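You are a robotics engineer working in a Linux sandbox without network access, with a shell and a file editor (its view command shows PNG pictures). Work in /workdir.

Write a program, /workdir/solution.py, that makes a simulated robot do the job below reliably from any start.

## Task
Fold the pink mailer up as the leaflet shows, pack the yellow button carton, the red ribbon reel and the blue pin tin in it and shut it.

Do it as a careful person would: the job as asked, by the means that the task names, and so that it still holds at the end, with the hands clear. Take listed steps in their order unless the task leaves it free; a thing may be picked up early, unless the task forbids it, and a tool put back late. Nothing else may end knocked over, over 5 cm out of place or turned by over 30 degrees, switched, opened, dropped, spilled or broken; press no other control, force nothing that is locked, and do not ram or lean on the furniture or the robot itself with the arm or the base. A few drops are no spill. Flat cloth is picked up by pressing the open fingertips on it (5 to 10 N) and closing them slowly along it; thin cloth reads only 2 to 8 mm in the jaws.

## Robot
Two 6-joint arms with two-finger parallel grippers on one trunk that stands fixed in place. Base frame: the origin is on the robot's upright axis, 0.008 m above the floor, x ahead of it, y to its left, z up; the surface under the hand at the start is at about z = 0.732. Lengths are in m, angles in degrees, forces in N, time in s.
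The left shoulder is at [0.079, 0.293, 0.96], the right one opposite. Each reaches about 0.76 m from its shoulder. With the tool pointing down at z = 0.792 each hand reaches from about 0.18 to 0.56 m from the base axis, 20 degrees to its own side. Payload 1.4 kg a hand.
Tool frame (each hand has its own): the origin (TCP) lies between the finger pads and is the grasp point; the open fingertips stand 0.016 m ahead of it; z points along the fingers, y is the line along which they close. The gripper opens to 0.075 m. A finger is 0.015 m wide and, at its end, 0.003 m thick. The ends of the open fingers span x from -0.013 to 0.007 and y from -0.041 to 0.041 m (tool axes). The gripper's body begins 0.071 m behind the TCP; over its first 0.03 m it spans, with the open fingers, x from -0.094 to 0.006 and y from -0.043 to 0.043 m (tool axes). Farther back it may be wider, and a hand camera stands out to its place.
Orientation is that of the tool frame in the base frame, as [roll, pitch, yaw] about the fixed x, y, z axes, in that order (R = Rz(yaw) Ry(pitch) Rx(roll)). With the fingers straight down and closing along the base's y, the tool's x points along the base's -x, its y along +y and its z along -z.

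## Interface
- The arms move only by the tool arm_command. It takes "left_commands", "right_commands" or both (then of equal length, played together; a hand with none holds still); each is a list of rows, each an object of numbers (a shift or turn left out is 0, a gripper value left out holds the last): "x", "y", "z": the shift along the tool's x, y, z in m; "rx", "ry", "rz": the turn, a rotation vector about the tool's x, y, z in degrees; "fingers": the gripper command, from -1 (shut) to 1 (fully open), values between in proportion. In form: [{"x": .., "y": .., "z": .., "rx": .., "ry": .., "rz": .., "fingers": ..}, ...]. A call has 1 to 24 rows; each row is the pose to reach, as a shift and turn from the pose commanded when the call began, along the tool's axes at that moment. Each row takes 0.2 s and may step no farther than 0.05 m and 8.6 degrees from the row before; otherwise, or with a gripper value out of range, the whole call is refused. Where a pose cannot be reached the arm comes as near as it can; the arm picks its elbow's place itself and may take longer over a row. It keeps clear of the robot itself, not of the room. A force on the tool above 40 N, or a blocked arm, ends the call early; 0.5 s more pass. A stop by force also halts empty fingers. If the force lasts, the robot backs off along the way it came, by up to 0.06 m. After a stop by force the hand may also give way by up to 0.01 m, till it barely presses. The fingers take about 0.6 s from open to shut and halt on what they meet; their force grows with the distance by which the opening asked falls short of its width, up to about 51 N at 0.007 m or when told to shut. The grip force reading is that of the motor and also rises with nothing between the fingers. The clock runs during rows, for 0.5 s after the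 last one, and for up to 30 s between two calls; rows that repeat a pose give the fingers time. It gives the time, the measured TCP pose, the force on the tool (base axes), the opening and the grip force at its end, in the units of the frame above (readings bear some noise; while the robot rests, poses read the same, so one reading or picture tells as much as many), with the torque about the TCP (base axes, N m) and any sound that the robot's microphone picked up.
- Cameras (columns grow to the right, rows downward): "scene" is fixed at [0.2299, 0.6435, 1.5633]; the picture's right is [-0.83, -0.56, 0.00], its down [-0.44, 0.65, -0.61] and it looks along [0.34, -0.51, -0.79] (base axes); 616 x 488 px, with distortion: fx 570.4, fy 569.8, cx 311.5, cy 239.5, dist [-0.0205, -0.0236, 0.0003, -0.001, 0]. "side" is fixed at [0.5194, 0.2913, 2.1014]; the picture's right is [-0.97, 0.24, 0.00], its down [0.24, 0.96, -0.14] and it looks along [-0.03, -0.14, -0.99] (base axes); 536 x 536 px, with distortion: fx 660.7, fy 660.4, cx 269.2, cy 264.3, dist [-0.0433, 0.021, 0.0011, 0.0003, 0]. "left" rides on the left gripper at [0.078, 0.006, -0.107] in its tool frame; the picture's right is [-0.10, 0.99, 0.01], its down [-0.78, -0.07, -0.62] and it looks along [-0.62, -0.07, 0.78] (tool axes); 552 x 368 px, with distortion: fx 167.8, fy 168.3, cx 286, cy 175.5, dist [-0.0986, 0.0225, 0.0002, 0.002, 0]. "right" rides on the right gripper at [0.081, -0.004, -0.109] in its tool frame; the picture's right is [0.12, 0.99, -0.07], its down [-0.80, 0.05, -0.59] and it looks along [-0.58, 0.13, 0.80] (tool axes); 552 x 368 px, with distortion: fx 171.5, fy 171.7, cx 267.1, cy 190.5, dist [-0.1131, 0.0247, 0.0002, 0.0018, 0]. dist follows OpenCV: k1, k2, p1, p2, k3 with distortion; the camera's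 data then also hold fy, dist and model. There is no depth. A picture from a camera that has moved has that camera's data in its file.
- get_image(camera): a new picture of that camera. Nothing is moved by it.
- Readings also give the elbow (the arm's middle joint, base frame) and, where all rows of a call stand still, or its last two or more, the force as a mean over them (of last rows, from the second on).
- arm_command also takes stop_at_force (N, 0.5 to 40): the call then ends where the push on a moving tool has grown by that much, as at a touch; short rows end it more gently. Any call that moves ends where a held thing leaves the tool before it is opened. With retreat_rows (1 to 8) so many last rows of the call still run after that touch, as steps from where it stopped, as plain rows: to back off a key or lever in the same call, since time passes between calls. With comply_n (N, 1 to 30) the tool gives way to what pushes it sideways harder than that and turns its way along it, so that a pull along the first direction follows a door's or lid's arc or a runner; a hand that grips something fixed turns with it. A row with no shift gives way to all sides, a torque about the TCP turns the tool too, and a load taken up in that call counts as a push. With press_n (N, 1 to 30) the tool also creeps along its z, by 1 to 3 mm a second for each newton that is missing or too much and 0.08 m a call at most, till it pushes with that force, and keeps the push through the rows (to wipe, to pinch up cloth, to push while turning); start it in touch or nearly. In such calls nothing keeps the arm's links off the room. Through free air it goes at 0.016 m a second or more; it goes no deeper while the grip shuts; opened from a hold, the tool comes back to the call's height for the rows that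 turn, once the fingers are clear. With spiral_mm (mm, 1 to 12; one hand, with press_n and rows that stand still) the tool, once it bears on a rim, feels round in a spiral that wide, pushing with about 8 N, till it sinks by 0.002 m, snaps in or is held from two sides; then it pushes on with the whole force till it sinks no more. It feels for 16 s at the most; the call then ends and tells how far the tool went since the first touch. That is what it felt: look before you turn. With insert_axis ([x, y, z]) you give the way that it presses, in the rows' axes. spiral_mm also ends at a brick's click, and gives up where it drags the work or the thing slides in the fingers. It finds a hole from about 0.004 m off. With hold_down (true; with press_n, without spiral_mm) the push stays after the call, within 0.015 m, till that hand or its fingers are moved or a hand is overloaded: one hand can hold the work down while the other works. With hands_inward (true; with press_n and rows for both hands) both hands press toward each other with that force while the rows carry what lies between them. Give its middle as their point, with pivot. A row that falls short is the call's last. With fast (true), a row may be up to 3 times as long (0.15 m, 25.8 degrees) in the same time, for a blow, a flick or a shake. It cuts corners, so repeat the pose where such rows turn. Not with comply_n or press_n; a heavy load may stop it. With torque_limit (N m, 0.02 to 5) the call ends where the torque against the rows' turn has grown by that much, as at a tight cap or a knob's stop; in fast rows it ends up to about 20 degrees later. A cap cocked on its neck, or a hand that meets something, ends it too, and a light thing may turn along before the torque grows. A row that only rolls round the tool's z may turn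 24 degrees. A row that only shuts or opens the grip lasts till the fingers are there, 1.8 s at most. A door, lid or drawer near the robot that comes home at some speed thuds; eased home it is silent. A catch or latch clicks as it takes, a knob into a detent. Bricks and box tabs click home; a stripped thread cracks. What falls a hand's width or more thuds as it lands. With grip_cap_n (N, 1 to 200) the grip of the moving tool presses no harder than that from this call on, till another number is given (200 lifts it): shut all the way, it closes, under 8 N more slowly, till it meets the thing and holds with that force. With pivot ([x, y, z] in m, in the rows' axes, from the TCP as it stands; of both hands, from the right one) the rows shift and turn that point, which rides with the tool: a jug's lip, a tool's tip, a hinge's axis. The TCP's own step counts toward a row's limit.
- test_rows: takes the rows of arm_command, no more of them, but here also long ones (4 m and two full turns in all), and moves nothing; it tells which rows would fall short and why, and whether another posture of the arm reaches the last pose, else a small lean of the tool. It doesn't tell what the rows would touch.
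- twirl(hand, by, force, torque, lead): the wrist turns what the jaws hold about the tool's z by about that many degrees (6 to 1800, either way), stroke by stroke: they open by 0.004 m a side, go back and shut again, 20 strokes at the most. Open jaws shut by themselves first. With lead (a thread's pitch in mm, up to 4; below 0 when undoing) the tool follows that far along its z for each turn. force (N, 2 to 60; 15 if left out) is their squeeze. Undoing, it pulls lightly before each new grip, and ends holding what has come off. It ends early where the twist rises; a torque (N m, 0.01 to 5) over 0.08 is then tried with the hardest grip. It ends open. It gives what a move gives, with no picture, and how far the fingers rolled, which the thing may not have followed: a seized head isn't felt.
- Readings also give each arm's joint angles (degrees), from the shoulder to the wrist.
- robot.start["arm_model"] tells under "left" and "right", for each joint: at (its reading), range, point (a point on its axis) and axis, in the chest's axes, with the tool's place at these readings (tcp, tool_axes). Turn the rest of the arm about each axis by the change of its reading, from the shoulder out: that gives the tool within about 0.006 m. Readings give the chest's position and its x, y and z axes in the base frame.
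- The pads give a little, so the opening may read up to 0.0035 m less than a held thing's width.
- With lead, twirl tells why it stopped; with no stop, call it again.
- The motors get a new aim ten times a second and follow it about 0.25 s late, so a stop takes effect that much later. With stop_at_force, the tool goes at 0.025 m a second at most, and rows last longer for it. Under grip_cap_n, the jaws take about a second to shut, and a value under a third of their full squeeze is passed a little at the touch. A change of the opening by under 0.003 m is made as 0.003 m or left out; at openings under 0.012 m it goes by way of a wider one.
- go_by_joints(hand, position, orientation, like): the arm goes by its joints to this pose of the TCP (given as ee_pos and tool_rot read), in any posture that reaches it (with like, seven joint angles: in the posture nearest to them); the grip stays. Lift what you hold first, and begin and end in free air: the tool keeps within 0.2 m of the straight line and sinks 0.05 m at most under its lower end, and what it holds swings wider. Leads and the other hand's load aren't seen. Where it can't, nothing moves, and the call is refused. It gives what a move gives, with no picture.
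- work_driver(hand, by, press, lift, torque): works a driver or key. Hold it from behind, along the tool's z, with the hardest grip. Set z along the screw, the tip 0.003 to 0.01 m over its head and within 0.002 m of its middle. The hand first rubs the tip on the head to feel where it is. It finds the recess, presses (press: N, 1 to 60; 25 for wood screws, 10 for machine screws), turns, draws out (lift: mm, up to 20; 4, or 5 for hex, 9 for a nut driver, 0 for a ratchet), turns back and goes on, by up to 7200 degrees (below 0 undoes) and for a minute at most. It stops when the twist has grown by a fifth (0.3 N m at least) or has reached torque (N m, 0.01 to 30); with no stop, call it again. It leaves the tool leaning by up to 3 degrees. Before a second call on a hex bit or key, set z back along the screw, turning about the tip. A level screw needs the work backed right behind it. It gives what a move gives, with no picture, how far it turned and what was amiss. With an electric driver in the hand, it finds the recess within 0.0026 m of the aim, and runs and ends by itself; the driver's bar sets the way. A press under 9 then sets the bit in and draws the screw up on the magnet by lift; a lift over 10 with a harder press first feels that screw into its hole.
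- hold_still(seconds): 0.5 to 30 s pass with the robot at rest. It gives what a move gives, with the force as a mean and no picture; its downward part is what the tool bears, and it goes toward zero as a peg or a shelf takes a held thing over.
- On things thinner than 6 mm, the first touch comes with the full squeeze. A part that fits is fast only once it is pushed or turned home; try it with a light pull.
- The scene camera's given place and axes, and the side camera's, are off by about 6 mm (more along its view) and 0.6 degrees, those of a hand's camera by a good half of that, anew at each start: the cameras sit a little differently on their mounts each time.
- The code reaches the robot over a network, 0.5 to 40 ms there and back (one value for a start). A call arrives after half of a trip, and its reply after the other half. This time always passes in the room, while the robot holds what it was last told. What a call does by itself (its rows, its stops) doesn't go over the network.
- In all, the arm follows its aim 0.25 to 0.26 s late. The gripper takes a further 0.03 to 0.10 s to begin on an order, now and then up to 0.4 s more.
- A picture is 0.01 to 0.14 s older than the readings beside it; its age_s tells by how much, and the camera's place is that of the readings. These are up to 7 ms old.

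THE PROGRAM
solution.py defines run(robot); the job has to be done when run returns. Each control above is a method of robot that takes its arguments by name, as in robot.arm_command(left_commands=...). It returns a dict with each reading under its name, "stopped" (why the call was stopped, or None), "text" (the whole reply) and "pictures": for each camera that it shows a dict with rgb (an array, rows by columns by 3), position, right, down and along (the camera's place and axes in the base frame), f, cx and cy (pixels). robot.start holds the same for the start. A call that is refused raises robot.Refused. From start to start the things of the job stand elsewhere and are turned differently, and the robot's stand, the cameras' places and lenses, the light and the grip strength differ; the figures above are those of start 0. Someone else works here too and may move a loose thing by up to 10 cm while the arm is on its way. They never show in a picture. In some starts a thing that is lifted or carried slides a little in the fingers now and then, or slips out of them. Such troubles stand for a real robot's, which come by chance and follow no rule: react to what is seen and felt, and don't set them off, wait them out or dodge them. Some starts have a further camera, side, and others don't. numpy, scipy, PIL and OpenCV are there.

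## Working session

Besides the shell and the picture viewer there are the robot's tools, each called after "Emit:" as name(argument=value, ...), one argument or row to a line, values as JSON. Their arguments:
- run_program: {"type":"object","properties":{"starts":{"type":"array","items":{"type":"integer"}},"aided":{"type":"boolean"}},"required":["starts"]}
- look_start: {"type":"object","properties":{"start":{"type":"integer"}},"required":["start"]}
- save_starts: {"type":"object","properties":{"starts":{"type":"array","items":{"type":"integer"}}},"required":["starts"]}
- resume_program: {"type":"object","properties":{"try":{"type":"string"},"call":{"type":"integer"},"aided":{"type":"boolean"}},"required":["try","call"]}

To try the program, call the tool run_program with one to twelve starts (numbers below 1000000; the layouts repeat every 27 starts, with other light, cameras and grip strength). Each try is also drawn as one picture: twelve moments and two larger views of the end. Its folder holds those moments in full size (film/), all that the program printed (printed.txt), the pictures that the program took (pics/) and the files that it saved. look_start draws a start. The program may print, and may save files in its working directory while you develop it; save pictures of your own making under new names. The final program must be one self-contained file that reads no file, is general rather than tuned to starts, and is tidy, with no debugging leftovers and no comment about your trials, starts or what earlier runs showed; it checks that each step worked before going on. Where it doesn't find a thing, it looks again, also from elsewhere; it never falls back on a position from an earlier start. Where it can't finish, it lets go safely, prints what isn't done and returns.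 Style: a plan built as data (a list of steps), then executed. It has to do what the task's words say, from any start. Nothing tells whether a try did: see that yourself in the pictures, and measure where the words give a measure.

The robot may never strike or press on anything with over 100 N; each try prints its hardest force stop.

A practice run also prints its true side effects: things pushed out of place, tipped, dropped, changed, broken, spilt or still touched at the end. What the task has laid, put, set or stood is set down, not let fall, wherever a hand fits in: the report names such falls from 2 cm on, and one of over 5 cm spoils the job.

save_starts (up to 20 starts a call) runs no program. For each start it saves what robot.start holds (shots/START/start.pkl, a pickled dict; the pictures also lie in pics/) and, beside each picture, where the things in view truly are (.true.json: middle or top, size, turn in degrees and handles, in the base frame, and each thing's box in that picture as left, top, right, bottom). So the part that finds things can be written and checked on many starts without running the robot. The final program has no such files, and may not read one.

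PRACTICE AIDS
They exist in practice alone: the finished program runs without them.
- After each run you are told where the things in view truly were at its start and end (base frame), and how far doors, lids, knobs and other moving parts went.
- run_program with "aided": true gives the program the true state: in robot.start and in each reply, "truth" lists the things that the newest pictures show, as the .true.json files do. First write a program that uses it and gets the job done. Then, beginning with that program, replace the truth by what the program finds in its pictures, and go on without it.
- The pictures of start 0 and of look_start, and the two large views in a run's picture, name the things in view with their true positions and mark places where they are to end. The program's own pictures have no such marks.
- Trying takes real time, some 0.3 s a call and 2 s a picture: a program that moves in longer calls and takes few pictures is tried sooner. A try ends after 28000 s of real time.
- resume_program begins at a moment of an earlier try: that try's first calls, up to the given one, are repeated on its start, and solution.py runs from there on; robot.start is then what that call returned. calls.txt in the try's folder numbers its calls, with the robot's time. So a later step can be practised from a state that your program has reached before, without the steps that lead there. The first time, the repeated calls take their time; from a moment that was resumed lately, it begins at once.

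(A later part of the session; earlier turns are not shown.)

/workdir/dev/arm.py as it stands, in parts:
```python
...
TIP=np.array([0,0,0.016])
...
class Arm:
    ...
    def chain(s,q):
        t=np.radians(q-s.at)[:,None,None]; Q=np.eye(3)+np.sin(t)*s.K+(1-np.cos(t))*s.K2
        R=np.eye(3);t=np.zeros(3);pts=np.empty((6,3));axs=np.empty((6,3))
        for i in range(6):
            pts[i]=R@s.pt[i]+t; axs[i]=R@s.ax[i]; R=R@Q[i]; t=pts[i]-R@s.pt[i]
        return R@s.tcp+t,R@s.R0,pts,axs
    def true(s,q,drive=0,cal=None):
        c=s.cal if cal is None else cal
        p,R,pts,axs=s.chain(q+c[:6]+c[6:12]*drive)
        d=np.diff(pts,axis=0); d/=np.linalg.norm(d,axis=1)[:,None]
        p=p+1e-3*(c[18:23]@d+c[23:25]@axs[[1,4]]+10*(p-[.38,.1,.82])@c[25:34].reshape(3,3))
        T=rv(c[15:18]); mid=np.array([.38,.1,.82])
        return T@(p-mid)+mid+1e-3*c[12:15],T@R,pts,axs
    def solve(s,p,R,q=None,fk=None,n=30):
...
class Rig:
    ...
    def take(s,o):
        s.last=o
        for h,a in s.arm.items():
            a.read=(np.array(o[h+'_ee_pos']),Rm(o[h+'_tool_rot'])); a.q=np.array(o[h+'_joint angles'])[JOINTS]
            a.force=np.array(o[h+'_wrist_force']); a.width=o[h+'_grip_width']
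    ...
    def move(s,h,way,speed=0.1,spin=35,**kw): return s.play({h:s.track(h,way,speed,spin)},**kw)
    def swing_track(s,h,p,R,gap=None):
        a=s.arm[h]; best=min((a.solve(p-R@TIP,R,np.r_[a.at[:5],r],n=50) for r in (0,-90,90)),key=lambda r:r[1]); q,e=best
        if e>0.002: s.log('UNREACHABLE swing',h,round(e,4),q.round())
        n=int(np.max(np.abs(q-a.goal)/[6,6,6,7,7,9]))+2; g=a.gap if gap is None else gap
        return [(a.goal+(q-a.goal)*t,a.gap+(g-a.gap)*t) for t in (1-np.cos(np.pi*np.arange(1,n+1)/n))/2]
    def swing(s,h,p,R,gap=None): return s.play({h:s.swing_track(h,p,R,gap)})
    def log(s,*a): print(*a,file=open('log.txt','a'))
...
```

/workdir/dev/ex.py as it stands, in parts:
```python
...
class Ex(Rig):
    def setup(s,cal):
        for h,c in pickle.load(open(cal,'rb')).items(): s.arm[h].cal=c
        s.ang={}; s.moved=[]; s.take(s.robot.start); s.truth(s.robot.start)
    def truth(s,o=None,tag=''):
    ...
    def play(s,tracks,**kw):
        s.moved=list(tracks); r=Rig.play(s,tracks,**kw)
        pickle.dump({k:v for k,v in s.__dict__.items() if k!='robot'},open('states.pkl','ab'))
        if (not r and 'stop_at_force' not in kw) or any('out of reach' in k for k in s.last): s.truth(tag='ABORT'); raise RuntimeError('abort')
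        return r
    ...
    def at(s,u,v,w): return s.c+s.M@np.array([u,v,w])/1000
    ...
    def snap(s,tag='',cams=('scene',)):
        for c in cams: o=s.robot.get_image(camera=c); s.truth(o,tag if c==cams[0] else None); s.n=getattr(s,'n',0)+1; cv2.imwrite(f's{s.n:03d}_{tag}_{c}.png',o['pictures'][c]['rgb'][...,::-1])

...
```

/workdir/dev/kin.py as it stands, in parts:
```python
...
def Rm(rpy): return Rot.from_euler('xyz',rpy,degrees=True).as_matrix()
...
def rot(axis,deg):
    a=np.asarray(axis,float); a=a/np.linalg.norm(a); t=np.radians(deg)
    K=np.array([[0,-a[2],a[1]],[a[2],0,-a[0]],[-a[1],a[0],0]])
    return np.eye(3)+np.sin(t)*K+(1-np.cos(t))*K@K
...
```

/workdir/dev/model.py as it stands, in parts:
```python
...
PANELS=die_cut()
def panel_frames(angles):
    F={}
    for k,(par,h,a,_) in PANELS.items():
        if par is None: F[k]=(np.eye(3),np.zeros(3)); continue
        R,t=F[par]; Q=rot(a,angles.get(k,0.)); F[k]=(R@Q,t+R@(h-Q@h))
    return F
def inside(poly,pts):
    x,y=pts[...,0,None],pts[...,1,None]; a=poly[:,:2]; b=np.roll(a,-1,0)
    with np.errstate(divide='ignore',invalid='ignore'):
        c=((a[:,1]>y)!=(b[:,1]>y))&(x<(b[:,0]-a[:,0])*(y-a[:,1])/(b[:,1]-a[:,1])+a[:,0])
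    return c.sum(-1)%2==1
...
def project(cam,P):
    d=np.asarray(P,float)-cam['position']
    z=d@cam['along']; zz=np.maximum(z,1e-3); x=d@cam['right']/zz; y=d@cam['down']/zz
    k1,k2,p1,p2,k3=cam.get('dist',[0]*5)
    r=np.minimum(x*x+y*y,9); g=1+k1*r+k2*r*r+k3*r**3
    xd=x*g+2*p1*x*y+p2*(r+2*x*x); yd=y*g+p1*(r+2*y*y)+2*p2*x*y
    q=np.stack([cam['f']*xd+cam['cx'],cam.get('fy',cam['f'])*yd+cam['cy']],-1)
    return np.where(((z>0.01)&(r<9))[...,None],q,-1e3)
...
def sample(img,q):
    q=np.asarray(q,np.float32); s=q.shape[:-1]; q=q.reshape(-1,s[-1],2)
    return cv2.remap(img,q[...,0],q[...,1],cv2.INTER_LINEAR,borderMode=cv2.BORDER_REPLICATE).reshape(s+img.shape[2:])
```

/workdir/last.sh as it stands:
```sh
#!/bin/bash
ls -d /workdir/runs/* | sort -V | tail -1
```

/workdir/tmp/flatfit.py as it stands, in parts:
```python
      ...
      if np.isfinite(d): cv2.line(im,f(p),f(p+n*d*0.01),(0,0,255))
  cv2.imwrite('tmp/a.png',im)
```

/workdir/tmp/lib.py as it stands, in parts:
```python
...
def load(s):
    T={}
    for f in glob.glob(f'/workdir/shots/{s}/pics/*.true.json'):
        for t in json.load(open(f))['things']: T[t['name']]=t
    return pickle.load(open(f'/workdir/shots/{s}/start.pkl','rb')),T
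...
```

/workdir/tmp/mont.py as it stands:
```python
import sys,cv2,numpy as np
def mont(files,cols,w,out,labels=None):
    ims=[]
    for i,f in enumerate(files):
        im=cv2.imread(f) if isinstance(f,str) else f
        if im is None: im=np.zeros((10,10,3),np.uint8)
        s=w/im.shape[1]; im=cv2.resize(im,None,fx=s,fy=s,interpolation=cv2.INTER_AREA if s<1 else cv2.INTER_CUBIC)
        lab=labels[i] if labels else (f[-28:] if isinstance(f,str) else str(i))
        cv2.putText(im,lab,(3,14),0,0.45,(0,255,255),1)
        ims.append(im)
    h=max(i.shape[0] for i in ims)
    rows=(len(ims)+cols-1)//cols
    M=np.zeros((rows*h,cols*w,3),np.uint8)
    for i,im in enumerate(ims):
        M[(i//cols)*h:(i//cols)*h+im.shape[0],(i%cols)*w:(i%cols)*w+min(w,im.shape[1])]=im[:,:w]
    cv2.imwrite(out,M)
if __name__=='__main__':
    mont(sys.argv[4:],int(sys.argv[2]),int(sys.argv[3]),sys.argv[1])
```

Emit:
resume_program(
  try="021_start7",
  call=8,
  aided=true,
)

```text
start 7: the program ran to its end; ended at 86 s after 19 calls; force stops 0; side effects: notions mailer is still touched; notions mailer lid is still touched; picture: runs/023_start7/film.png
truly, at the start (base frame, m): pink mailer middle [0.348, 0.094, 0.741], turned -79.0 degrees; yellow button carton middle [0.457, -0.227, 0.757], turned 136.0 degrees; pink mailer inside top [0.352, 0.095, 0.742], turned -79.0 degrees; red ribbon reel middle [0.307, -0.225, 0.758], turned 7.0 degrees; blue pin tin middle [0.376, -0.238, 0.756], turned 52.0 degrees; pink mailer front wall middle [0.259, 0.077, 0.741], turned to 0.0 degrees (shut 90.0, open 0.0); pink mailer right front ear middle [0.283, -0.037, 0.741], turned to -0.0 degrees (shut 90.0, open 0.0); notions board middle [0.373, -0.232,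 0.744], turned -87.0 degrees; pink mailer right outer wall middle [0.372, -0.028, 0.741], turned to -0.0 degrees (shut 90.0, open 0.0); pink mailer right wall top middle [0.379, -0.063, 0.741], turned to 0.0 degrees (shut 90.0, open 0.0); pink mailer right inner wall middle [0.385, -0.096, 0.741], turned to 0.0 degrees (shut 90.0, open 0.0); pink mailer left front ear middle [0.237, 0.191, 0.741], turned to -0.0 degrees (shut 90.0, open 0.0); pink mailer back wall middle [0.437, 0.112, 0.741], turned to -0.0 degrees (shut 90.0, open 0.0); pink mailer left outer wall middle [0.323, 0.217, 0.741], turned to -0.0 degrees (shut 90.0, open 0.0); pink mailer right back ear middle [0.458, -0.002, 0.741], turned to 0.0 degrees (shut 90.0, open 0.0); pink mailer left wall top middle [0.316, 0.251, 0.741], turned to 0.0 degrees (shut 90.0, open 0.0)
truly, at the end (base frame, m): pink mailer middle [0.349, 0.1, 0.741], turned -80.0 degrees; yellow button carton middle [0.457, -0.227, 0.757], turned 136.0 degrees; pink mailer inside top [0.353, 0.101, 0.742], turned -80.0 degrees; red ribbon reel middle [0.307, -0.225, 0.758], turned 7.0 degrees; blue pin tin middle [0.376, -0.238, 0.756], turned 52.0 degrees; pink mailer right back ear middle [0.458, 0.002, 0.741], turned to 0.0 degrees (shut 90.0, open 0.0); pink mailer left back ear middle [0.418, 0.215, 0.765], turned to 66.4 degrees (shut 90.0, open 0.0); pink mailer back wall middle [0.438, 0.117, 0.741], turned to 0.0 degrees (shut 90.0, open 0.0); pink mailer left wall top middle [0.32, 0.258, 0.741], turned to 0.0 degrees (shut 90.0, open 0.0); pink mailer left outer wall middle [0.326, 0.223, 0.741], turned to -0.0 degrees (shut 90.0, open 0.0); pink mailer right lid wing middle [0.545, 0.03, 0.741], turned to 0.0 degrees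 (shut 90.0, open 0.0); pink mailer right outer wall middle [0.372, -0.022, 0.741], turned to 0.0 degrees (shut 90.0, open 0.0); pink mailer left inner wall middle [0.313, 0.291, 0.741], turned to -0.0 degrees (shut 90.0, open 0.0); pink mailer left lid wing middle [0.507, 0.237, 0.741], turned to 0.0 degrees (shut 90.0, open 0.0); pink mailer right wall top middle [0.378, -0.057, 0.741], turned to -0.0 degrees (shut 90.0, open 0.0); pink mailer lid middle [0.525, 0.133, 0.741], turned to 0.0 degrees (shut 90.0, open 0.0)
truly, parts that move: pink mailer front wall turns from 90 (shut) to 0 (open) degrees: 0 at the start, 0 to 0 on the way, 0 at the end; pink mailer right front ear turns from 90 (shut) to 0 (open) degrees: -0 at the start, -0 to -0 on the way, -0 at the end; pink mailer right outer wall turns from 90 (shut) to 0 (open) degrees: -0 at the start, -0 to -0 on the way, 0 at the end; pink mailer right wall top turns from 90 (shut) to 0 (open) degrees: 0 at the start, 0 to 0 on the way, -0 at the end; pink mailer right inner wall turns from 90 (shut) to 0 (open) degrees: 0 at the start, 0 to 0 on the way, -0 at the end; pink mailer left front ear turns from 90 (shut) to 0 (open) degrees: -0 at the start, -0 to -0 on the way, -0 at the end; pink mailer back wall turns from 90 (shut) to 0 (open) degrees: -0 at the start, -0 to -0 on the way, 0 at the end; pink mailer left outer wall turns from 90 (shut) to 0 (open) degrees: -0 at the start, -0 to -0 on the way, -0 at the end
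```

```bash
cd /workdir && cut -c1-200 $(./last.sh)/log.txt | uniq | head -50
```

```text
resumed 13.6 13.6
 @13.6 c 348,96,741 11,0 bearL=25 | l 86,121,27 e1,20,-9 F0,6,-0
rel @17.1 c 348,96,741 11,0 bearL=22 | l 83,127,41 e-2,1,-0 F0,-0,1
to 120 0 @20.9 c 349,98,741 10,0 bearL=116 | l 81,73,36 e-1,2,-1 F-3,2,1
rel @22.3 c 349,99,741 10,0 bearL=57 | l 81,131,19 e-4,1,-2 F0,1,1
to 120 0 @24.1 c 349,99,741 10,0 bearL=116 | l 81,73,34 e-4,2,-3 F-3,2,1
rel @25.4 c 349,99,741 11,0 bearL=60 | l 84,131,17 e-3,1,-4 F-1,0,0
to 120 0 @27.1 c 349,99,741 11,0 bearL=114 | l 81,73,35 e-4,2,-2 F-2,2,0
rel @28.4 c 349,99,741 11,0 bearL=61 | l 80,133,20 e-5,2,-1 F1,-1,0
to 120 3 @33.7 c 349,99,741 11,0 bearL=114 | l 89,73,38 e4,1,1 F-2,3,2
rel @35.0 c 349,100,741 11,0 bearL=65 | l 80,133,20 e-5,2,-2 F0,-0,1
to 120 8 @45.3 c 349,100,741 11,0 bearL=113 | l 88,72,38 e3,1,1 F-3,1,1
rel @46.8 c 349,100,741 11,0 bearL=66 | l 81,133,19 e-4,1,-3 F0,1,1
to 120 25 @74.0 c 349,100,741 10,0 bearL=114 | l 84,74,37 e1,1,-0 F-2,2,1
rel @75.4 c 349,100,741 10,0 bearL=66 | l 84,132,20 e-1,0,-1 F0,0,1
later @85.9 c 349,100,741 10,0 bearL=66 | l 84,131,21 e-1,0,-1 F-0,-1,0
```

```bash
cd /workdir && cat tmp/lib.py && python3 - <<'EOF'
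import sys,json,glob,pickle; sys.path[:0]=['dev','tmp']
from arm import *
np.set_printoptions(precision=3,suppress=True,linewidth=200)
st=pickle.load(open('shots/7/start.pkl','rb')); a=Arm(st,'left')
print(a.rng.T); print('joint pts in tool',((a.pt-a.tcp)@a.R0*1000).round()); print((a.ax@a.R0).round(2)); print(a.pt)
for s in range(27):
    T={}
    for f in glob.glob(f'shots/{s}/pics/*.true.json'):
        d=json.load(open(f)); d=d if isinstance(d,list) else d.get('things',d)
        for t in d: T[t['name']]=t
    m=T['pink mailer']; c=np.array(m['centre']); yaw=m['yaw']+90; M=rot(Z,yaw)
    f=lambda n:'%5.0f%5.0f'%tuple(((np.array(T[n]['centre'])-c)@M*1000)[:2]) if n in T else '    -    -'
    print('%2d'%s,c[:2],'%4.0f'%yaw,'board',f('notions board'),'%4.0f'%(T['notions board']['yaw']+90-yaw) if 'notions board' in T else '',*[f(n) for n in('yellow button carton','red ribbon reel','blue pin tin')])
EOF
```

```text
import json,glob,pickle,numpy as np,cv2
def load(s):
    T={}
    for f in glob.glob(f'/workdir/shots/{s}/pics/*.true.json'):
        for t in json.load(open(f))['things']: T[t['name']]=t
    return pickle.load(open(f'/workdir/shots/{s}/start.pkl','rb')),T
def project(cam,P):
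    d=np.asarray(P,float)-np.asarray(cam['position'])
    z=d@np.asarray(cam['along']); x=d@np.asarray(cam['right'])/z; y=d@np.asarray(cam['down'])/z
    k1,k2,p1,p2,k3=cam.get('dist',[0]*5)
    r=x*x+y*y; g=1+k1*r+k2*r*r+k3*r**3
    xd=x*g+2*p1*x*y+p2*(r+2*x*x); yd=y*g+p1*(r+2*y*y)+2*p2*x*y
    return np.stack([cam['f']*xd+cam['cx'],cam.get('fy',cam['f'])*yd+cam['cy']],-1)
[[-148.  -88.    2.  -88.    2. -118.]
 [ 173.  118.  175.   88.  178.  118.]]
joint pts in tool [[ 216.  256.   28.]
 [ 201.  242.  -12.]
 [ 132.  179. -260.]
 [ -45.    1. -240.]
 [ -72.  -28. -166.]
 [ -44.    0. -131.]]
[[ 0.02 -0.    1.  ]
 [-0.71  0.71  0.02]
 [-0.71  0.71  0.02]
 [-0.71  0.71  0.02]
 [-0.71 -0.71 -0.  ]
 [-0.    0.   -1.  ]]
[[0.06  0.3   0.919]
 [0.074 0.286 0.96 ]
 [0.136 0.222 1.208]
 [0.312 0.042 1.193]
 [0.34  0.013 1.119]
 [0.313 0.041 1.083]]
 0 [0.378 0.192]  -12 board   113 -287   19   191 -260    38 -309   112 -305
 1 [0.348 0.169]   24 board     6 -319  162   -75 -293    16 -307    62 -357
 2 [0.405 0.257]   31 board     -    -    -25 -334  -201 -323  -105 -310
 3 [0.313 0.127]   23 board   -67 -277  -48   -20 -341  -117 -225   -80 -277
 4 [0.41 0.11]   -6 board    98 -337    9   154 -339    78 -322    -9 -366
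 5 [0.387 0.133]  -10 board    45 -286  210   -21 -325   125 -258    31 -289
 6 [0.451 0.136]   17 board     -    -    144 -373    -7 -311    52 -365
 7 [0.348 0.094]   11 board   -38 -325   -8    46 -336  -101 -305   -36 -331
 8 [0.358 0.214]  -21 board   130 -251   24   208 -212    59 -277   131 -270
 9 [0.43  0.134]    3 board     -    -    -27 -270   116 -291    37 -309
10 [0.402 0.138]  -14 board    87 -272   42   161 -201    13 -317    75 -271
11 [0.331 0.151]   -1 board     -    -    161 -326   -26 -358    64 -351
12 [0.373 0.041]   16 board     -    -     76 -355   -87 -360    -1 -351
13 [0.364 0.246]   -3 board    63 -348   15   151 -324   -17 -368    51 -375
14 [0.328 0.175]   11 board    37 -296  -10   109 -308   -53 -275    46 -275
15 [0.366 0.208]   11 board    15 -324  -21    99 -361   -73 -276   -15 -325
16 [0.389 0.14 ]    6 board    -2 -305   -6    90 -317   -87 -309   -17 -312
17 [0.374 0.052]   25 board     -    -    -91 -268    54 -325   -18 -263
18 [0.429 0.195]  -11 board     -    -    139 -233   302 -199   235 -228
19 [0.379 0.203]  -12 board   178 -229   28   261 -183    87 -266   155 -232
20 [0.413 0.133]  -41 board   131 -242   26   196 -216    65 -281   121 -233
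21 [0.468 0.069]   10 board   -28 -278  -11    47 -302   -46 -285   -94 -245
22 [0.341 0.09 ]  -21 board   185 -265   21   250 -236   105 -288   181 -290
23 [0.468 0.202]   30 board     -    -    -29 -293  -227 -235  -136 -286
24 [0.472 0.167]   -1 board     -    -    -68 -300     6 -315    91 -350
25 [0.401 0.124]   -4 board     -    -    259 -310    88 -303   186 -334
26 [0.465 0.047]  -13 board     -    -     37 -297   196 -256   114 -261
```

```bash
cd /workdir && python3 - <<'EOF'
import sys,json,glob,pickle; sys.path[:0]=['dev','tmp']
from arm import *
ims=[]
for s in range(27):
    st=pickle.load(open(f'shots/{s}/start.pkl','rb')); cam=st['pictures']['side']
    xs=np.linspace(1.0,0.0,220); ys=np.linspace(0.7,-0.45,253)
    P=np.stack(np.broadcast_arrays(xs[:,None],ys[None,:],0.74),-1)
    im=sample(cam['rgb'],project(cam,P))[...,::-1].copy()
    for y in(.3,-.3): cv2.circle(im,(int((0.7-y)*220),int(.94*220)),int(.48*220),(0,255,255),1)
    cv2.putText(im,str(s),(3,15),0,.6,(0,0,255),2); ims.append(im)
ims+=[ims[0]*0]*3
cv2.imwrite('tmp/a.png',np.vstack([np.hstack(ims[i:i+6]) for i in range(0,30,6)]))
EOF
```

```text
(no output)
```

View /workdir/tmp/a.png

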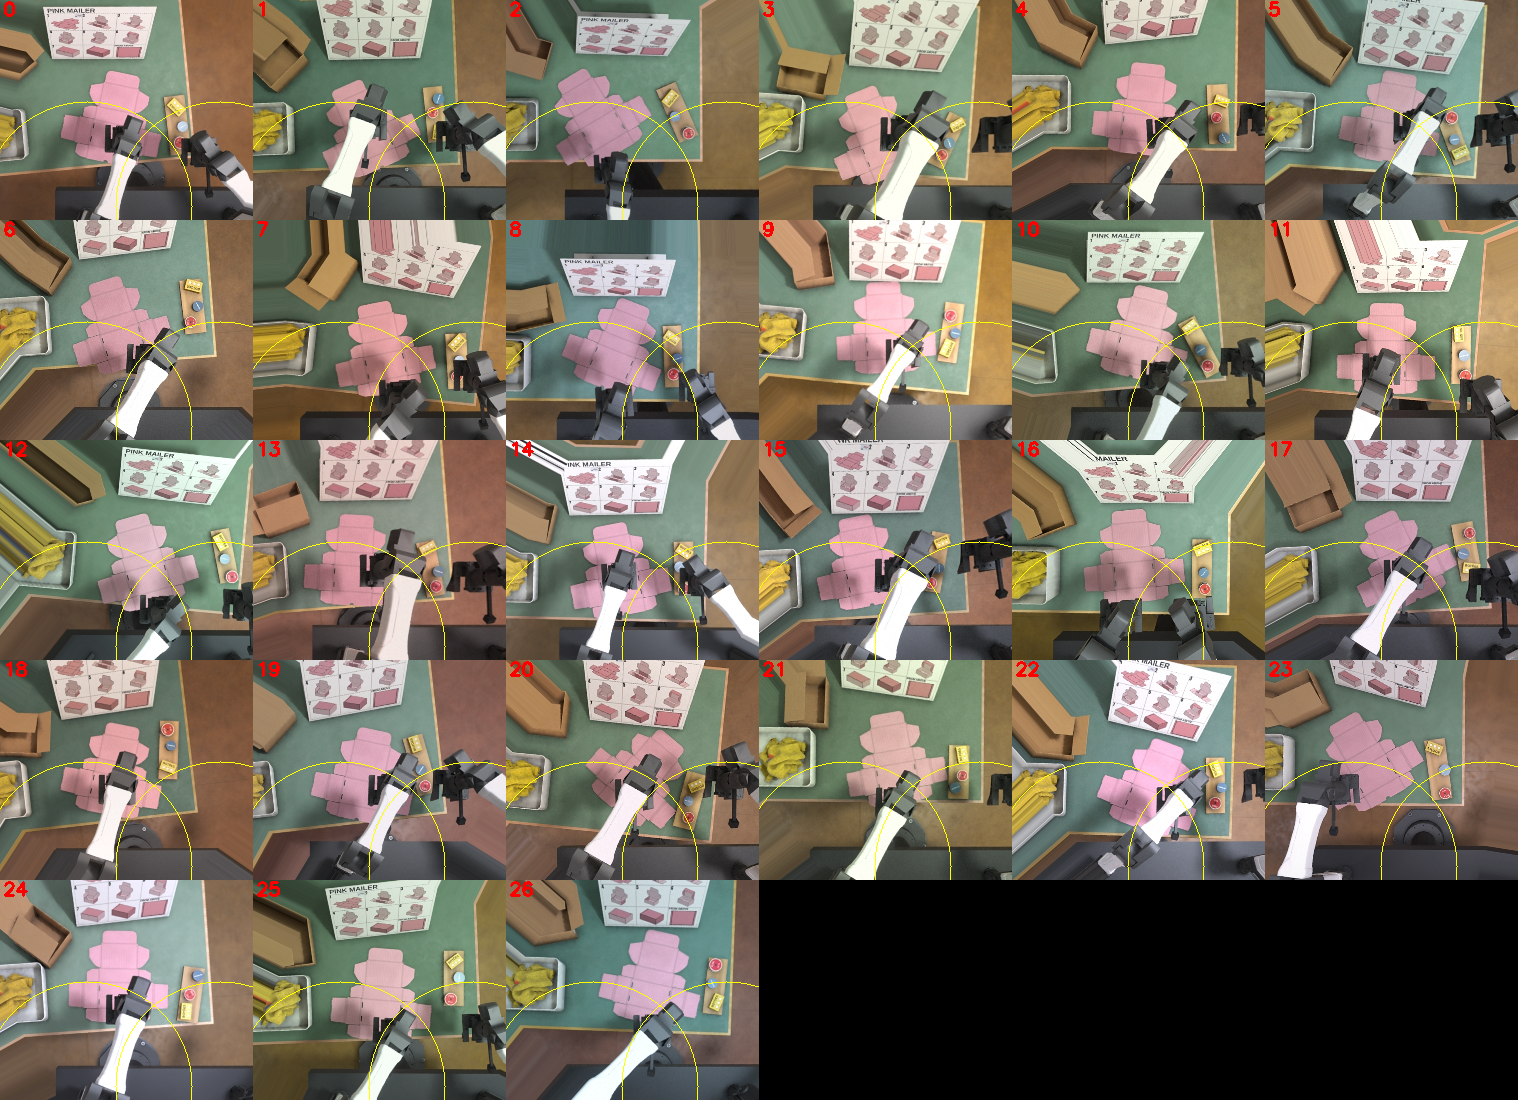

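```bash
cd /workdir && cat > dev/geo.py <<'EOF'
import sys,pickle; sys.path[:0]=['/workdir/dev','/workdir/tmp']
from arm import *
DOWN=Rm([180,0,180])
def ori(yaw=0,pu=0,pv=0): return rot(X,pv)@rot(Y,-pu)@rot(Z,yaw)@DOWN
def on(panel,angles,tip,R=None):
    Q,t=panel_frames(angles)[panel]; p=Q@np.array(tip,float)+t*1000
    return p if R is None else (p,Q@R)
def flat_hand(deg,cam=1):
    """hand lying in the sheet, pointing at deg from +u; cam=1: camera to the left of that"""
    d=rot(Z,deg)@X; x=cam*np.cross(Z,d); return np.stack([x,np.cross(d,x),d],1)
def cloud(gap):
    """mm, from the tip, tool axes"""
    P=[];L=[]
    for s in(-1,1):
        for b in np.linspace(0,87,16):
            for t in np.linspace(0,1,5):
                for y in(0,2.5+(min(b,50)*.3)*(1-.7*t)): P.append((3+b*.04-t*(6+b*.7),s*(gap/2+y),-b)); L.append('f+' if s>0 else 'f-')
    for x in np.linspace(-94,6,9):
        for y in np.linspace(-43,43,8):
            for z in(-87,-102,-117): P.append((x,y,z)); L.append('body')
    for z in np.linspace(-117,-215,9):
        for t in np.arange(12)*np.pi/6: P.append((-44+31*np.cos(t),31*np.sin(t),z)); L.append('motor')
    for x in np.linspace(-10,85,10): P.append((x,0,-138)); L.append('stalk')
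    for d in np.r_[np.eye(3),-np.eye(3)]*16: P.append(np.array([88,0,-134])+d); L.append('cam')
    return np.array(P,float),np.array(L)
def clear(p,R,gap,ang,lim=6):
    P,L=cloud(gap); P=P@R.T+p; out={}
    for k,(Q,t) in panel_frames(ang).items():
        q=(P-t*1000)@Q; o=PANELS[k][3][:,:2]*1000; a=o; b=np.roll(o,-1,0)-a
        s=np.clip(((q[:,None,:2]-a)*b).sum(-1)/(b*b).sum(-1),0,1); e=np.linalg.norm(q[:,None,:2]-a-s[...,None]*b,axis=-1).min(1)
        d=np.hypot(np.where(inside(o,q),0,e),q[:,2])-1.5
        for l in set(L[d<lim]): out[f'{l}>{k}']=round(d[L==l].min())
    for l in('body','motor','cam'):
        z=P[L==l,2].min()
        if z<40: out[l+' z']=round(z)
    return out
_L={}
def layouts():
    if not _L:
        from lib import load
        for s in range(27):
            st,T=load(s); m=T['pink mailer']; _L[s]=(np.array(m['centre']),m['yaw']+90)
        _L['arms']={h:Arm(st,h) for h in('left','right')}
    return _L
def ik(h,c,yaw,p,R,q=None):
    a=layouts()['arms'][h]; M=rot(Z,yaw); R=M@R; p=c+M@p/1000
    if q is not None: return a.solve(p-R@TIP,R,q)
    return min((a.solve(p-R@TIP,R,np.r_[a.at[:5],r],n=50) for r in(0,-90,90)),key=lambda r:r[1])
def reach(h,poses,yaws=(0,15),xs=(.32,.36,.40,.44,.47),ys=(.04,.12,.2,.26)):
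    for y in ys:
        row=[]
        for yaw in yaws:
            for x in xs:
                q=None; worst=(0,0,''); low=1
                for i,(p,R) in enumerate(poses):
                    q,e=ik(h,np.array([x,y,.74]),yaw,p,R,q); a=layouts()['arms'][h]
                    lim=''.join(str(j+1) for j in range(6) if min(q[j]-a.rng[j,0],a.rng[j,1]-q[j])<2.1)
                    worst=max(worst,(e,i,lim)); low=min(low,a.chain(q)[2][3:5,0].min())
                row.append('%9s'%(('ok' if low>.18 else 'x%.2f'%low) if worst[0]<.002 else '%d@%d:%s'%(worst[0]*1000,*worst[1:])))
            row.append('|')
        print('y',y,*row)
EOF
python3 - <<'EOF'
import sys; sys.path[:0]=['/workdir/dev']
from geo import *
poses=[]
for th,lam,eps in((0,90,62),(20,80,50),(45,65,35),(70,55,15),(90,55,0),(120,55,-8),(152,55,-20)):
    ang=dict(back=th,bearR=eps); p,R=on('bearR',ang,(95,-108,0),flat_hand(180-lam)); poses.append((p,R))
    print(th,p.round(),R[:,2].round(2),clear(p,R,3,ang),ik('right',np.array([.4,.15,.74]),0,p,R)[0].round())
reach('right',poses)
EOF
```

```text
0 [ 95. -98.  16.] [ 0.    0.47 -0.88] {'f->bearR': 0, 'f+>bearR': 0} [29. 78. 31. 56. 66. 32.]
20 [  88. -102.   25.] [ 0.09  0.63 -0.77] {'f->bearR': 0, 'f+>bearR': 0} [28. 61. 68. 25. 59. 24.]
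45 [  77. -105.   33.] [ 0.07  0.74 -0.67] {'f->bearR': 0, 'f+>bearR': 0} [27. 56. 78. 15. 51.  5.]
70 [  67. -107.   35.] [ 0.    0.79 -0.61] {'f->bearR': 0, 'f+>bearR': 0, 'f->wingR': 3, 'body>wingR': 4} [ 28.  53.  84.  12.  46. -24.]
90 [  59. -108.   36.] [-0.    0.82 -0.57] {'f->bearR': 0, 'f+>bearR': 0, 'f->wingR': 1, 'body>wingR': 5, 'f+>wingR': 1, 'cam z': 28} [ 29.  48.  94.   3.  44. -46.]
120 [  43. -108.   32.] [ 0.19  0.81 -0.55] {'f->bearR': 0, 'f+>bearR': 0, 'body>wingR': -1, 'f+>wingR': 2, 'cam z': 37} [ 34.  41. 117. -26.  55. -64.]
152 [  30. -107.   22.] [ 0.37  0.77 -0.52] {'f->bearR': 0, 'f+>bearR': 0, 'body>wingR': 2, 'f+>wingR': 6, 'body z': 30} [ 40.  45. 130. -52.  70. -88.]
y 0.04        ok        ok        ok        ok     21@0: |        ok        ok     17@0:     45@0: 316@6:2346 |
y 0.12        ok        ok        ok     16@0:     39@0: |        ok      9@0:     37@0:     69@0:     91@0: |
y 0.2        ok        ok     16@0: 403@6:234     61@0: | 367@6:234 367@6:234     64@0:     95@0:    119@0: |
y 0.26        ok 399@6:234 411@6:234 423@6:234     75@0: | 396@6:234 400@6:234     85@0:    111@0:    141@0: |
```

```bash
cd /workdir && cat >> dev/ex.py <<'EOF'
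import geo
from geo import on, flat_hand
def W(g,p,R,gap=None): return (g.at(*p),g.M@R,gap)
def go(g,h,way,speed=.05,spin=35,**k): return g.move(h,[W(g,*w) for w in way],speed,spin,**k)
def sw(g,h,*w): return g.swing(h,*W(g,*w))
def rear(p,R,gap,push):
    """pose whose rear finger (seen along push) has its tip at p"""
    return (np.array(p,float)+np.sign(R[:,1]@push)*R[:,1]*gap*500,R,gap)
EOF
cat > solution.py <<'EOF'
import sys; sys.path[:0]=['/workdir/dev']
from ex import *
ori=geo.ori
def run(robot):
    g=Ex(robot); g.setup('/workdir/tmp/cal7.pkl')
    R=ori(0,5,25); P=lambda v,w:rear((88,-v,w),R,.03,Y)
    L=ori(0,5,-20)
    g.play({'right':g.swing_track('right',*W(g,*P(155,50))),'left':g.swing_track('left',*W(g,(85,50,50),L,.02))})
    go(g,'left',[((85,50,10),L),((85,50,-18),L)]); g.truth(tag='hold')
    for k in range(3):
        go(g,'right',[P(152,12),P(150,-6),P(124,-6)]); g.truth(tag='in')
        go(g,'right',[P(124,6),P(122,14),P(119,22)],.02); g.truth(tag='22')
        go(g,'right',[P(115,30),P(110,36),P(104,41),P(101,44)],.03); g.truth(tag='44')
        if g.ang.get('bearR',0)>30: break
        go(g,'right',[P(160,45)])
    else: return
    def G(th,lam,eps,gap=0,v=112): return (*on('bearR',dict(back=th,bearR=eps),(93,-v,0),flat_hand(180-lam)),gap)
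    go(g,'right',[G(0,90,60,.012,135),G(0,90,58,.012)],.03); g.truth(tag='deep')
    go(g,'right',[G(0,90,58,0)],grip_cap_n=25); g.truth(tag='pinch'); g.log(g.arm['right'].width)
    go(g,'left',[((85,50,30),L),((0,200,100),ori(0,0,-10))],.15)
    for a in((20,80,50),(45,68,35),(70,62,15),(90,62,0),(120,62,-10),(152,62,-20)):
        go(g,'right',[G(*a)],spin=25); g.truth(tag=str(a))
        if a[0]==90: g.snap('a',('scene','left'))
    g.snap('b',('scene','left'))
EOF
```

```text
(no output)
```

Emit:
run_program(
  starts=[7],
  aided=true,
)

```text
start 7: the program ran to its end; ended at 27 s after 18 calls; force stops 0; side effects: none; picture: runs/024_start7/film.png
truly, at the start (base frame, m): pink mailer middle [0.348, 0.094, 0.741], turned -79.0 degrees; yellow button carton middle [0.457, -0.227, 0.757], turned 136.0 degrees; pink mailer inside top [0.352, 0.095, 0.742], turned -79.0 degrees; red ribbon reel middle [0.307, -0.225, 0.758], turned 7.0 degrees; blue pin tin middle [0.376, -0.238, 0.756], turned 52.0 degrees; pink mailer front wall middle [0.259, 0.077, 0.741], turned to 0.0 degrees (shut 90.0, open 0.0); pink mailer right front ear middle [0.283, -0.037, 0.741], turned to -0.0 degrees (shut 90.0, open 0.0); notions board middle [0.373, -0.232, 0.744], turned -87.0 degrees; pink mailer right outer wall middle [0.372, -0.028, 0.741], turned to -0.0 degrees (shut 90.0, open 0.0); pink mailer right wall top middle [0.379, -0.063, 0.741], turned to 0.0 degrees (shut 90.0, open 0.0); pink mailer right inner wall middle [0.385, -0.096, 0.741], turned to 0.0 degrees (shut 90.0, open 0.0); pink mailer left front ear middle [0.237, 0.191, 0.741], turned to -0.0 degrees (shut 90.0, open 0.0); pink mailer back wall middle [0.437, 0.112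, 0.741], turned to -0.0 degrees (shut 90.0, open 0.0); pink mailer left outer wall middle [0.323, 0.217, 0.741], turned to -0.0 degrees (shut 90.0, open 0.0); pink mailer right back ear middle [0.458, -0.002, 0.741], turned to 0.0 degrees (shut 90.0, open 0.0); pink mailer left wall top middle [0.316, 0.251, 0.741], turned to 0.0 degrees (shut 90.0, open 0.0)
truly, at the end (base frame, m): pink mailer middle [0.345, 0.095, 0.741], turned -79.0 degrees; yellow button carton middle [0.457, -0.227, 0.757], turned 136.0 degrees; pink mailer inside top [0.349, 0.096, 0.743], turned -79.0 degrees; red ribbon reel middle [0.307, -0.225, 0.758], turned 7.0 degrees; blue pin tin middle [0.376, -0.238, 0.756], turned 52.0 degrees; pink mailer right outer wall middle [0.369, -0.028, 0.741], turned to 0.0 degrees (shut 90.0, open 0.0); pink mailer right wall top middle [0.376, -0.062, 0.741], turned to 0.0 degrees (shut 90.0, open 0.0); pink mailer right back ear middle [0.455, -0.001, 0.747], turned to 12.1 degrees (shut 90.0, open 0.0); pink mailer right inner wall middle [0.382, -0.095, 0.741], turned to 0.0 degrees (shut 90.0, open 0.0); pink mailer left inner wall middle [0.308, 0.286, 0.741], turned to -0.0 degrees (shut 90.0, open 0.0); pink mailer right front ear middle [0.28, -0.036, 0.741], turned to 0.0 degrees (shut 90.0, open 0.0); pink mailer left wall top middle [0.315, 0.252, 0.741], turned to -0.0 degrees (shut 90.0, open 0.0); pink mailer left outer wall middle [0.321, 0.218, 0.741], turned to 0.0 degrees (shut 90.0, open 0.0); pink mailer back wall middle [0.434, 0.112, 0.741], turned to -0.0 degrees (shut 90.0, open 0.0); pink mailer right lid wing middle [0.542, 0.026, 0.741], turned to 0.0 degrees (shut 90.0, open 0.0); pink mailer left front ear middle [0.235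, 0.192, 0.741], turned to 0.0 degrees (shut 90.0, open 0.0)
truly, parts that move: pink mailer front wall turns from 90 (shut) to 0 (open) degrees: 0 at the start, 0 to 0 on the way, 0 at the end; pink mailer right front ear turns from 90 (shut) to 0 (open) degrees: -0 at the start, -0 to -0 on the way, 0 at the end; pink mailer right outer wall turns from 90 (shut) to 0 (open) degrees: -0 at the start, -0 to -0 on the way, 0 at the end; pink mailer right wall top turns from 90 (shut) to 0 (open) degrees: 0 at the start, 0 to 0 on the way, 0 at the end; pink mailer right inner wall turns from 90 (shut) to 0 (open) degrees: 0 at the start, 0 to 0 on the way, 0 at the end; pink mailer left front ear turns from 90 (shut) to 0 (open) degrees: -0 at the start, -0 to -0 on the way, 0 at the end; pink mailer back wall turns from 90 (shut) to 0 (open) degrees: -0 at the start, -0 to -0 on the way, -0 at the end; pink mailer left outer wall turns from 90 (shut) to 0 (open) degrees: -0 at the start, -0 to -0 on the way, 0 at the end
```

```bash
cd /workdir && cut -c1-200 $(./last.sh)/log.txt | uniq | head -50; python3 tmp/mont.py tmp/a.png 2 600 $(./last.sh)/s0*.png
```

```text
 @0.0 c 348,94,741 11,0  |
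hold @4.6 c 348,94,741 11,0  | l 89,52,4 e4,2,22 F-0,4,16
in @7.0 c 348,94,741 11,0  | r 89,-127,7 e1,-16,6 F-8,-6,5
22 @9.3 c 348,94,741 11,0 bearR=7 | r 89,-126,13 e1,-20,-15 F0,-5,-2
44 @11.2 c 348,94,741 11,0 bearR=35 | r 90,-116,38 e2,-29,-13 F-0,-5,1
deep @13.8 c 348,94,741 11,0 bearR=21 | r 93,-101,23 e-0,0,4 F-1,-1,2
pinch @14.7 c 348,94,741 11,0 bearR=21 | r 92,-102,20 e-1,0,2 F-2,-1,2
0.0004
(20, 80, 50) @18.3 c 345,95,741 11,0 bearR=12 | r 79,-108,16 e-9,-2,-11 F4,2,-1
(45, 68, 35) @19.9 c 345,95,741 11,0 bearR=12 | r 69,-109,24 e-6,-1,-9 F5,2,-1
(70, 62, 15) @21.8 c 345,95,741 11,0 bearR=12 | r 58,-112,24 e-7,-1,-10 F4,1,-2
(90, 62, 0) @23.3 c 345,95,741 11,0 bearR=12 | r 57,-113,26 e-2,-1,-8 F5,1,-2
a @23.3 c 345,95,741 11,0 bearR=12 | r 57,-113,26 e-2,-1,-8 F5,1,-2
(120, 62, -10) @25.3 c 345,95,741 11,0 bearR=12 | r 39,-113,23 e-6,-1,-8 F2,-0,-2
(152, 62, -20) @27.2 c 345,95,741 11,0 bearR=12 | r 25,-111,19 e-7,-1,-4 F1,-1,2
b @27.2 c 345,95,741 11,0 bearR=12 | r 25,-111,19 e-7,-1,-4 F1,-1,2
```

View /workdir/tmp/a.png

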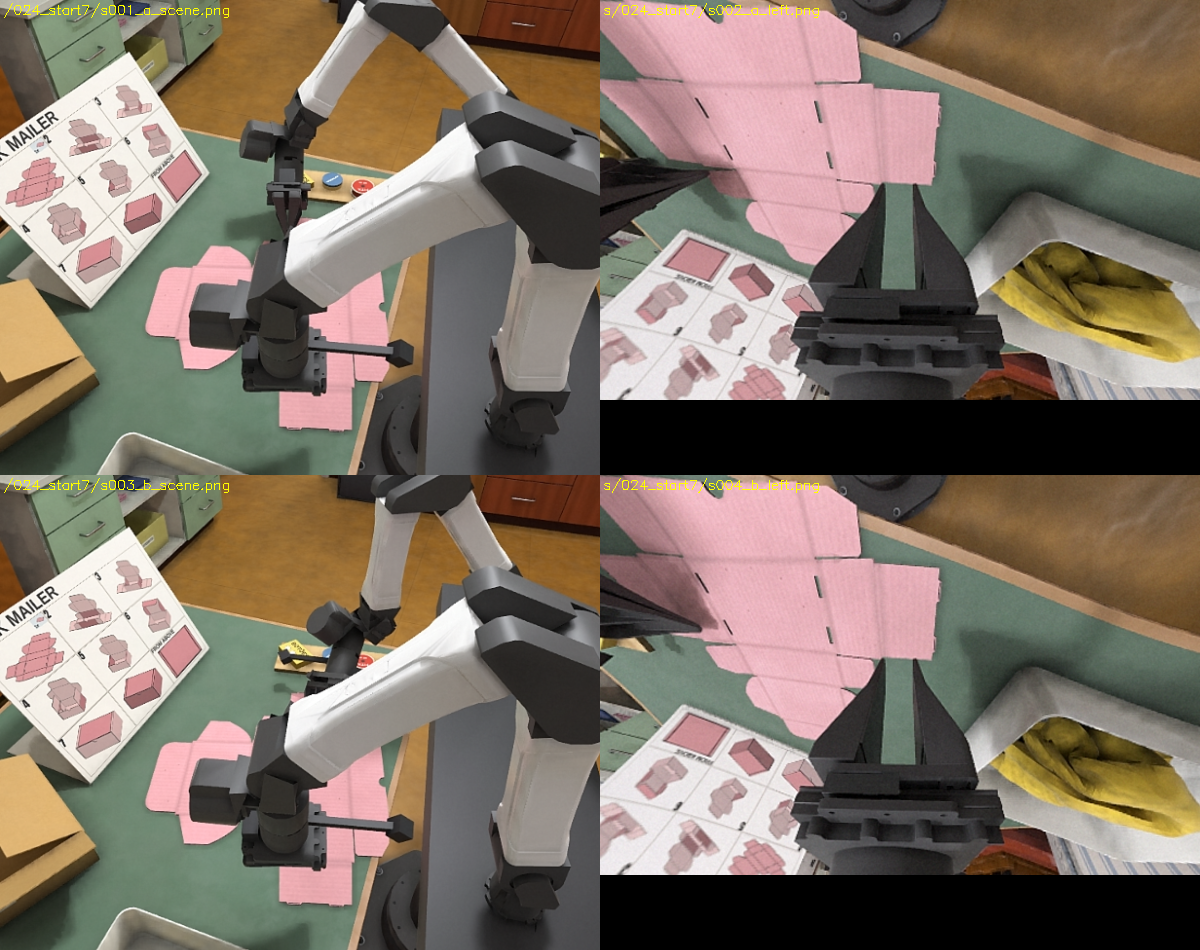

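```bash
cd /workdir && python3 - <<'EOF'
import sys; sys.path[:0]=['/workdir/dev']
from ex import *
np.set_printoptions(precision=1,suppress=True,linewidth=200,formatter={'float':lambda x:'%5.1f'%x})
def states(run):
    f=open(glob.glob(f'/workdir/runs/{run}*/states.pkl')[0],'rb'); S=[]
    while True:
        try: S.append(pickle.load(f))
        except EOFError: return S
for run,h,sl in(('024','right',slice(11,None)),('019','right',slice(9,None)),('019','left',slice(9,None))):
    print(run,h)
    for d in states(run)[sl]:
        if h not in d['moved']: continue
        a=d['arm'][h]; qc,_=a.solve(*a.sent,a.goal,fk=a.chain)
        print(a.q.round(),'push',a.push,'cmd-q',qc-a.q)
EOF
```

```text
024 right
[ 21.0  48.0  99.0  15.0  26.0 -68.0] push [ -1.0  -1.0   1.0   1.0  -1.0  -1.0] cmd-q [ -0.5  -2.2   1.3   0.9  -1.5  -1.4]
[ 23.0  41.0 119.0  -9.0  31.0 -88.0] push [  1.0  -1.0   1.0  -1.0   1.0  -1.0] cmd-q [  0.4  -2.1   1.2  -2.2   1.2  -1.0]
[ 27.0  41.0 138.0 -42.0  41.0 -107.0] push [  1.0   1.0   1.0  -1.0   1.0  -1.0] cmd-q [  0.2   1.6   0.2  -2.2   1.0  -1.3]
019 right
[ 19.0  56.0  84.0  21.0  50.0  18.0] push [  1.0   1.0  -0.2  -1.0   1.0   1.0] cmd-q [  1.5   1.7  -0.7  -2.1   1.4   1.2]
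[ 23.0  54.0  83.0  23.0  52.0  22.0] push [  1.0  -1.0  -1.0   1.0   1.0   1.0] cmd-q [  0.5  -2.3  -0.9   0.9   0.4   0.8]
[ 20.0  55.0  85.0  20.0  50.0  19.0] push [ -1.0   1.0   1.0  -1.0  -1.0  -1.0] cmd-q [ -0.5   1.7   0.3  -0.9  -1.3  -1.0]
[ 26.0  54.0  82.0  22.0  52.0  25.0] push [  1.0  -0.4  -1.0  -0.7   1.0   1.0] cmd-q [  0.4  -1.7  -1.2  -0.7   1.0   1.0]
[ 20.0  55.0  84.0  22.0  50.0  19.0] push [ -1.0   1.0   1.0  -1.0  -1.0  -1.0] cmd-q [ -0.4   1.5   1.2  -1.6  -1.4  -0.9]
[ 28.0  53.0  81.0  21.0  53.0  28.0] push [  1.0   1.0  -1.0  -1.0   1.0   1.0] cmd-q [  0.5   1.4  -1.4  -1.0   1.3   0.9]
[ 21.0  54.0  84.0  22.0  50.0  20.0] push [ -1.0   1.0   1.0  -1.0  -1.0  -1.0] cmd-q [ -0.4   1.4   1.1  -1.7  -1.1  -0.7]
[ 30.0  55.0  80.0  19.0  54.0  29.0] push [  1.0   1.0  -1.0  -1.0   1.0   1.0] cmd-q [  0.4   1.5  -1.5  -0.9   1.1   0.8]
[ 21.0  54.0  84.0  22.0  50.0  20.0] push [ -1.0   1.0   1.0  -1.0  -1.0  -1.0] cmd-q [ -0.4   1.5   1.1  -1.6  -1.4  -0.9]
019 left
[-13.0  39.0 121.0   9.0  52.0   6.0] push [  1.0  -1.0   1.0  -1.0   1.0   1.0] cmd-q [  1.4  -0.8   0.7  -1.5   0.2   0.8]
[ -8.0  33.0 122.0  12.0  54.0  11.0] push [  1.0  -1.0   1.0   1.0   1.0   1.0] cmd-q [  0.5  -1.7   0.7   0.9  -0.8   0.8]
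[-13.0  38.0 121.0  10.0  51.0   5.0] push [ -1.0   1.0  -1.0  -1.0  -1.0  -1.0] cmd-q [ -0.2   1.0  -0.7  -1.1  -1.0  -0.5]
[ -5.0  32.0 122.0  11.0  53.0  14.0] push [  1.0  -1.0   1.0  -1.0   1.0   1.0] cmd-q [  0.5  -1.6   0.8  -1.4   1.2   0.9]
[-13.0  37.0 121.0  12.0  51.0   6.0] push [ -1.0   1.0  -1.0   1.0  -1.0  -1.0] cmd-q [ -0.3   1.2  -1.2   0.9  -1.2  -0.8]
[ -2.0  32.0 122.0   8.0  54.0  18.0] push [  1.0   1.0   1.0  -1.0   1.0   1.0] cmd-q [  0.5   1.2   0.8  -1.6   1.3   1.0]
[-12.0  35.0 121.0  12.0  51.0   7.0] push [ -1.0   1.0  -1.0  -1.0  -1.0  -1.0] cmd-q [ -0.4   1.0  -0.9  -1.0  -1.1  -0.8]
[  1.0  34.0 123.0   5.0  55.0  21.0] push [  1.0   1.0   1.0  -1.0   1.0   1.0] cmd-q [  0.3   1.1   0.3  -1.1   1.1   0.8]
[  3.0  39.0 123.0  -2.0  56.0  24.0] push [  1.0   1.0   0.2  -1.0   1.0   1.0] cmd-q [  0.4   1.3  -0.5  -1.3   1.2   0.4]
[-12.0  35.0 121.0  12.0  51.0   7.0] push [ -1.0   1.0  -1.0  -1.0  -1.0  -1.0] cmd-q [ -0.4   1.2  -1.1  -1.0  -1.2  -0.8]
```

```bash
cd /workdir && cat > solution.py <<'EOF'
import sys; sys.path[:0]=['/workdir/dev']
from ex import *
ori=geo.ori
def run(robot):
    g=Rig(robot); g.take(robot.start); rng=np.random.default_rng(1); out=[]
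    poses=[((.36,.2,.92),0,0),((.28,.25,.92),10,-20),((.5,.2,.92),35,-10),((.4,.15,.9),10,-45),((.55,.15,.92),55,-30),((.44,.15,.9),0,-25)]
    for p,pu,pv in poses:
        g.play({h:g.swing_track(h,np.array(p)*[1,s,1],ori(0,pu,pv*s)) for h,s in(('left',1),('right',-1))})
        q0={h:a.goal.copy() for h,a in g.arm.items()}
        for k in range(10):
            tr={}; n=(3,6)[k//2%2]
            for h,a in g.arm.items():
                q=q0[h]+(rng.choice([-1,1],6)*rng.uniform(1,4,6) if k%2==0 else 0)
                q=np.clip(q,a.rng[:,0]+3,a.rng[:,1]-3)
                tr[h]=[(a.goal+(q-a.goal)*t,.075) for t in np.arange(1,n+1)/n]; a.dq=q-a.goal
            g.play(tr)
            for h,a in g.arm.items(): out.append((h,n,a.q.copy(),a.dq,a.solve(*a.sent,a.goal,fk=a.chain)[0],a.force))
    pickle.dump((g.arm,out),open('out.pkl','wb'))
EOF
```

```text
(no output)
```

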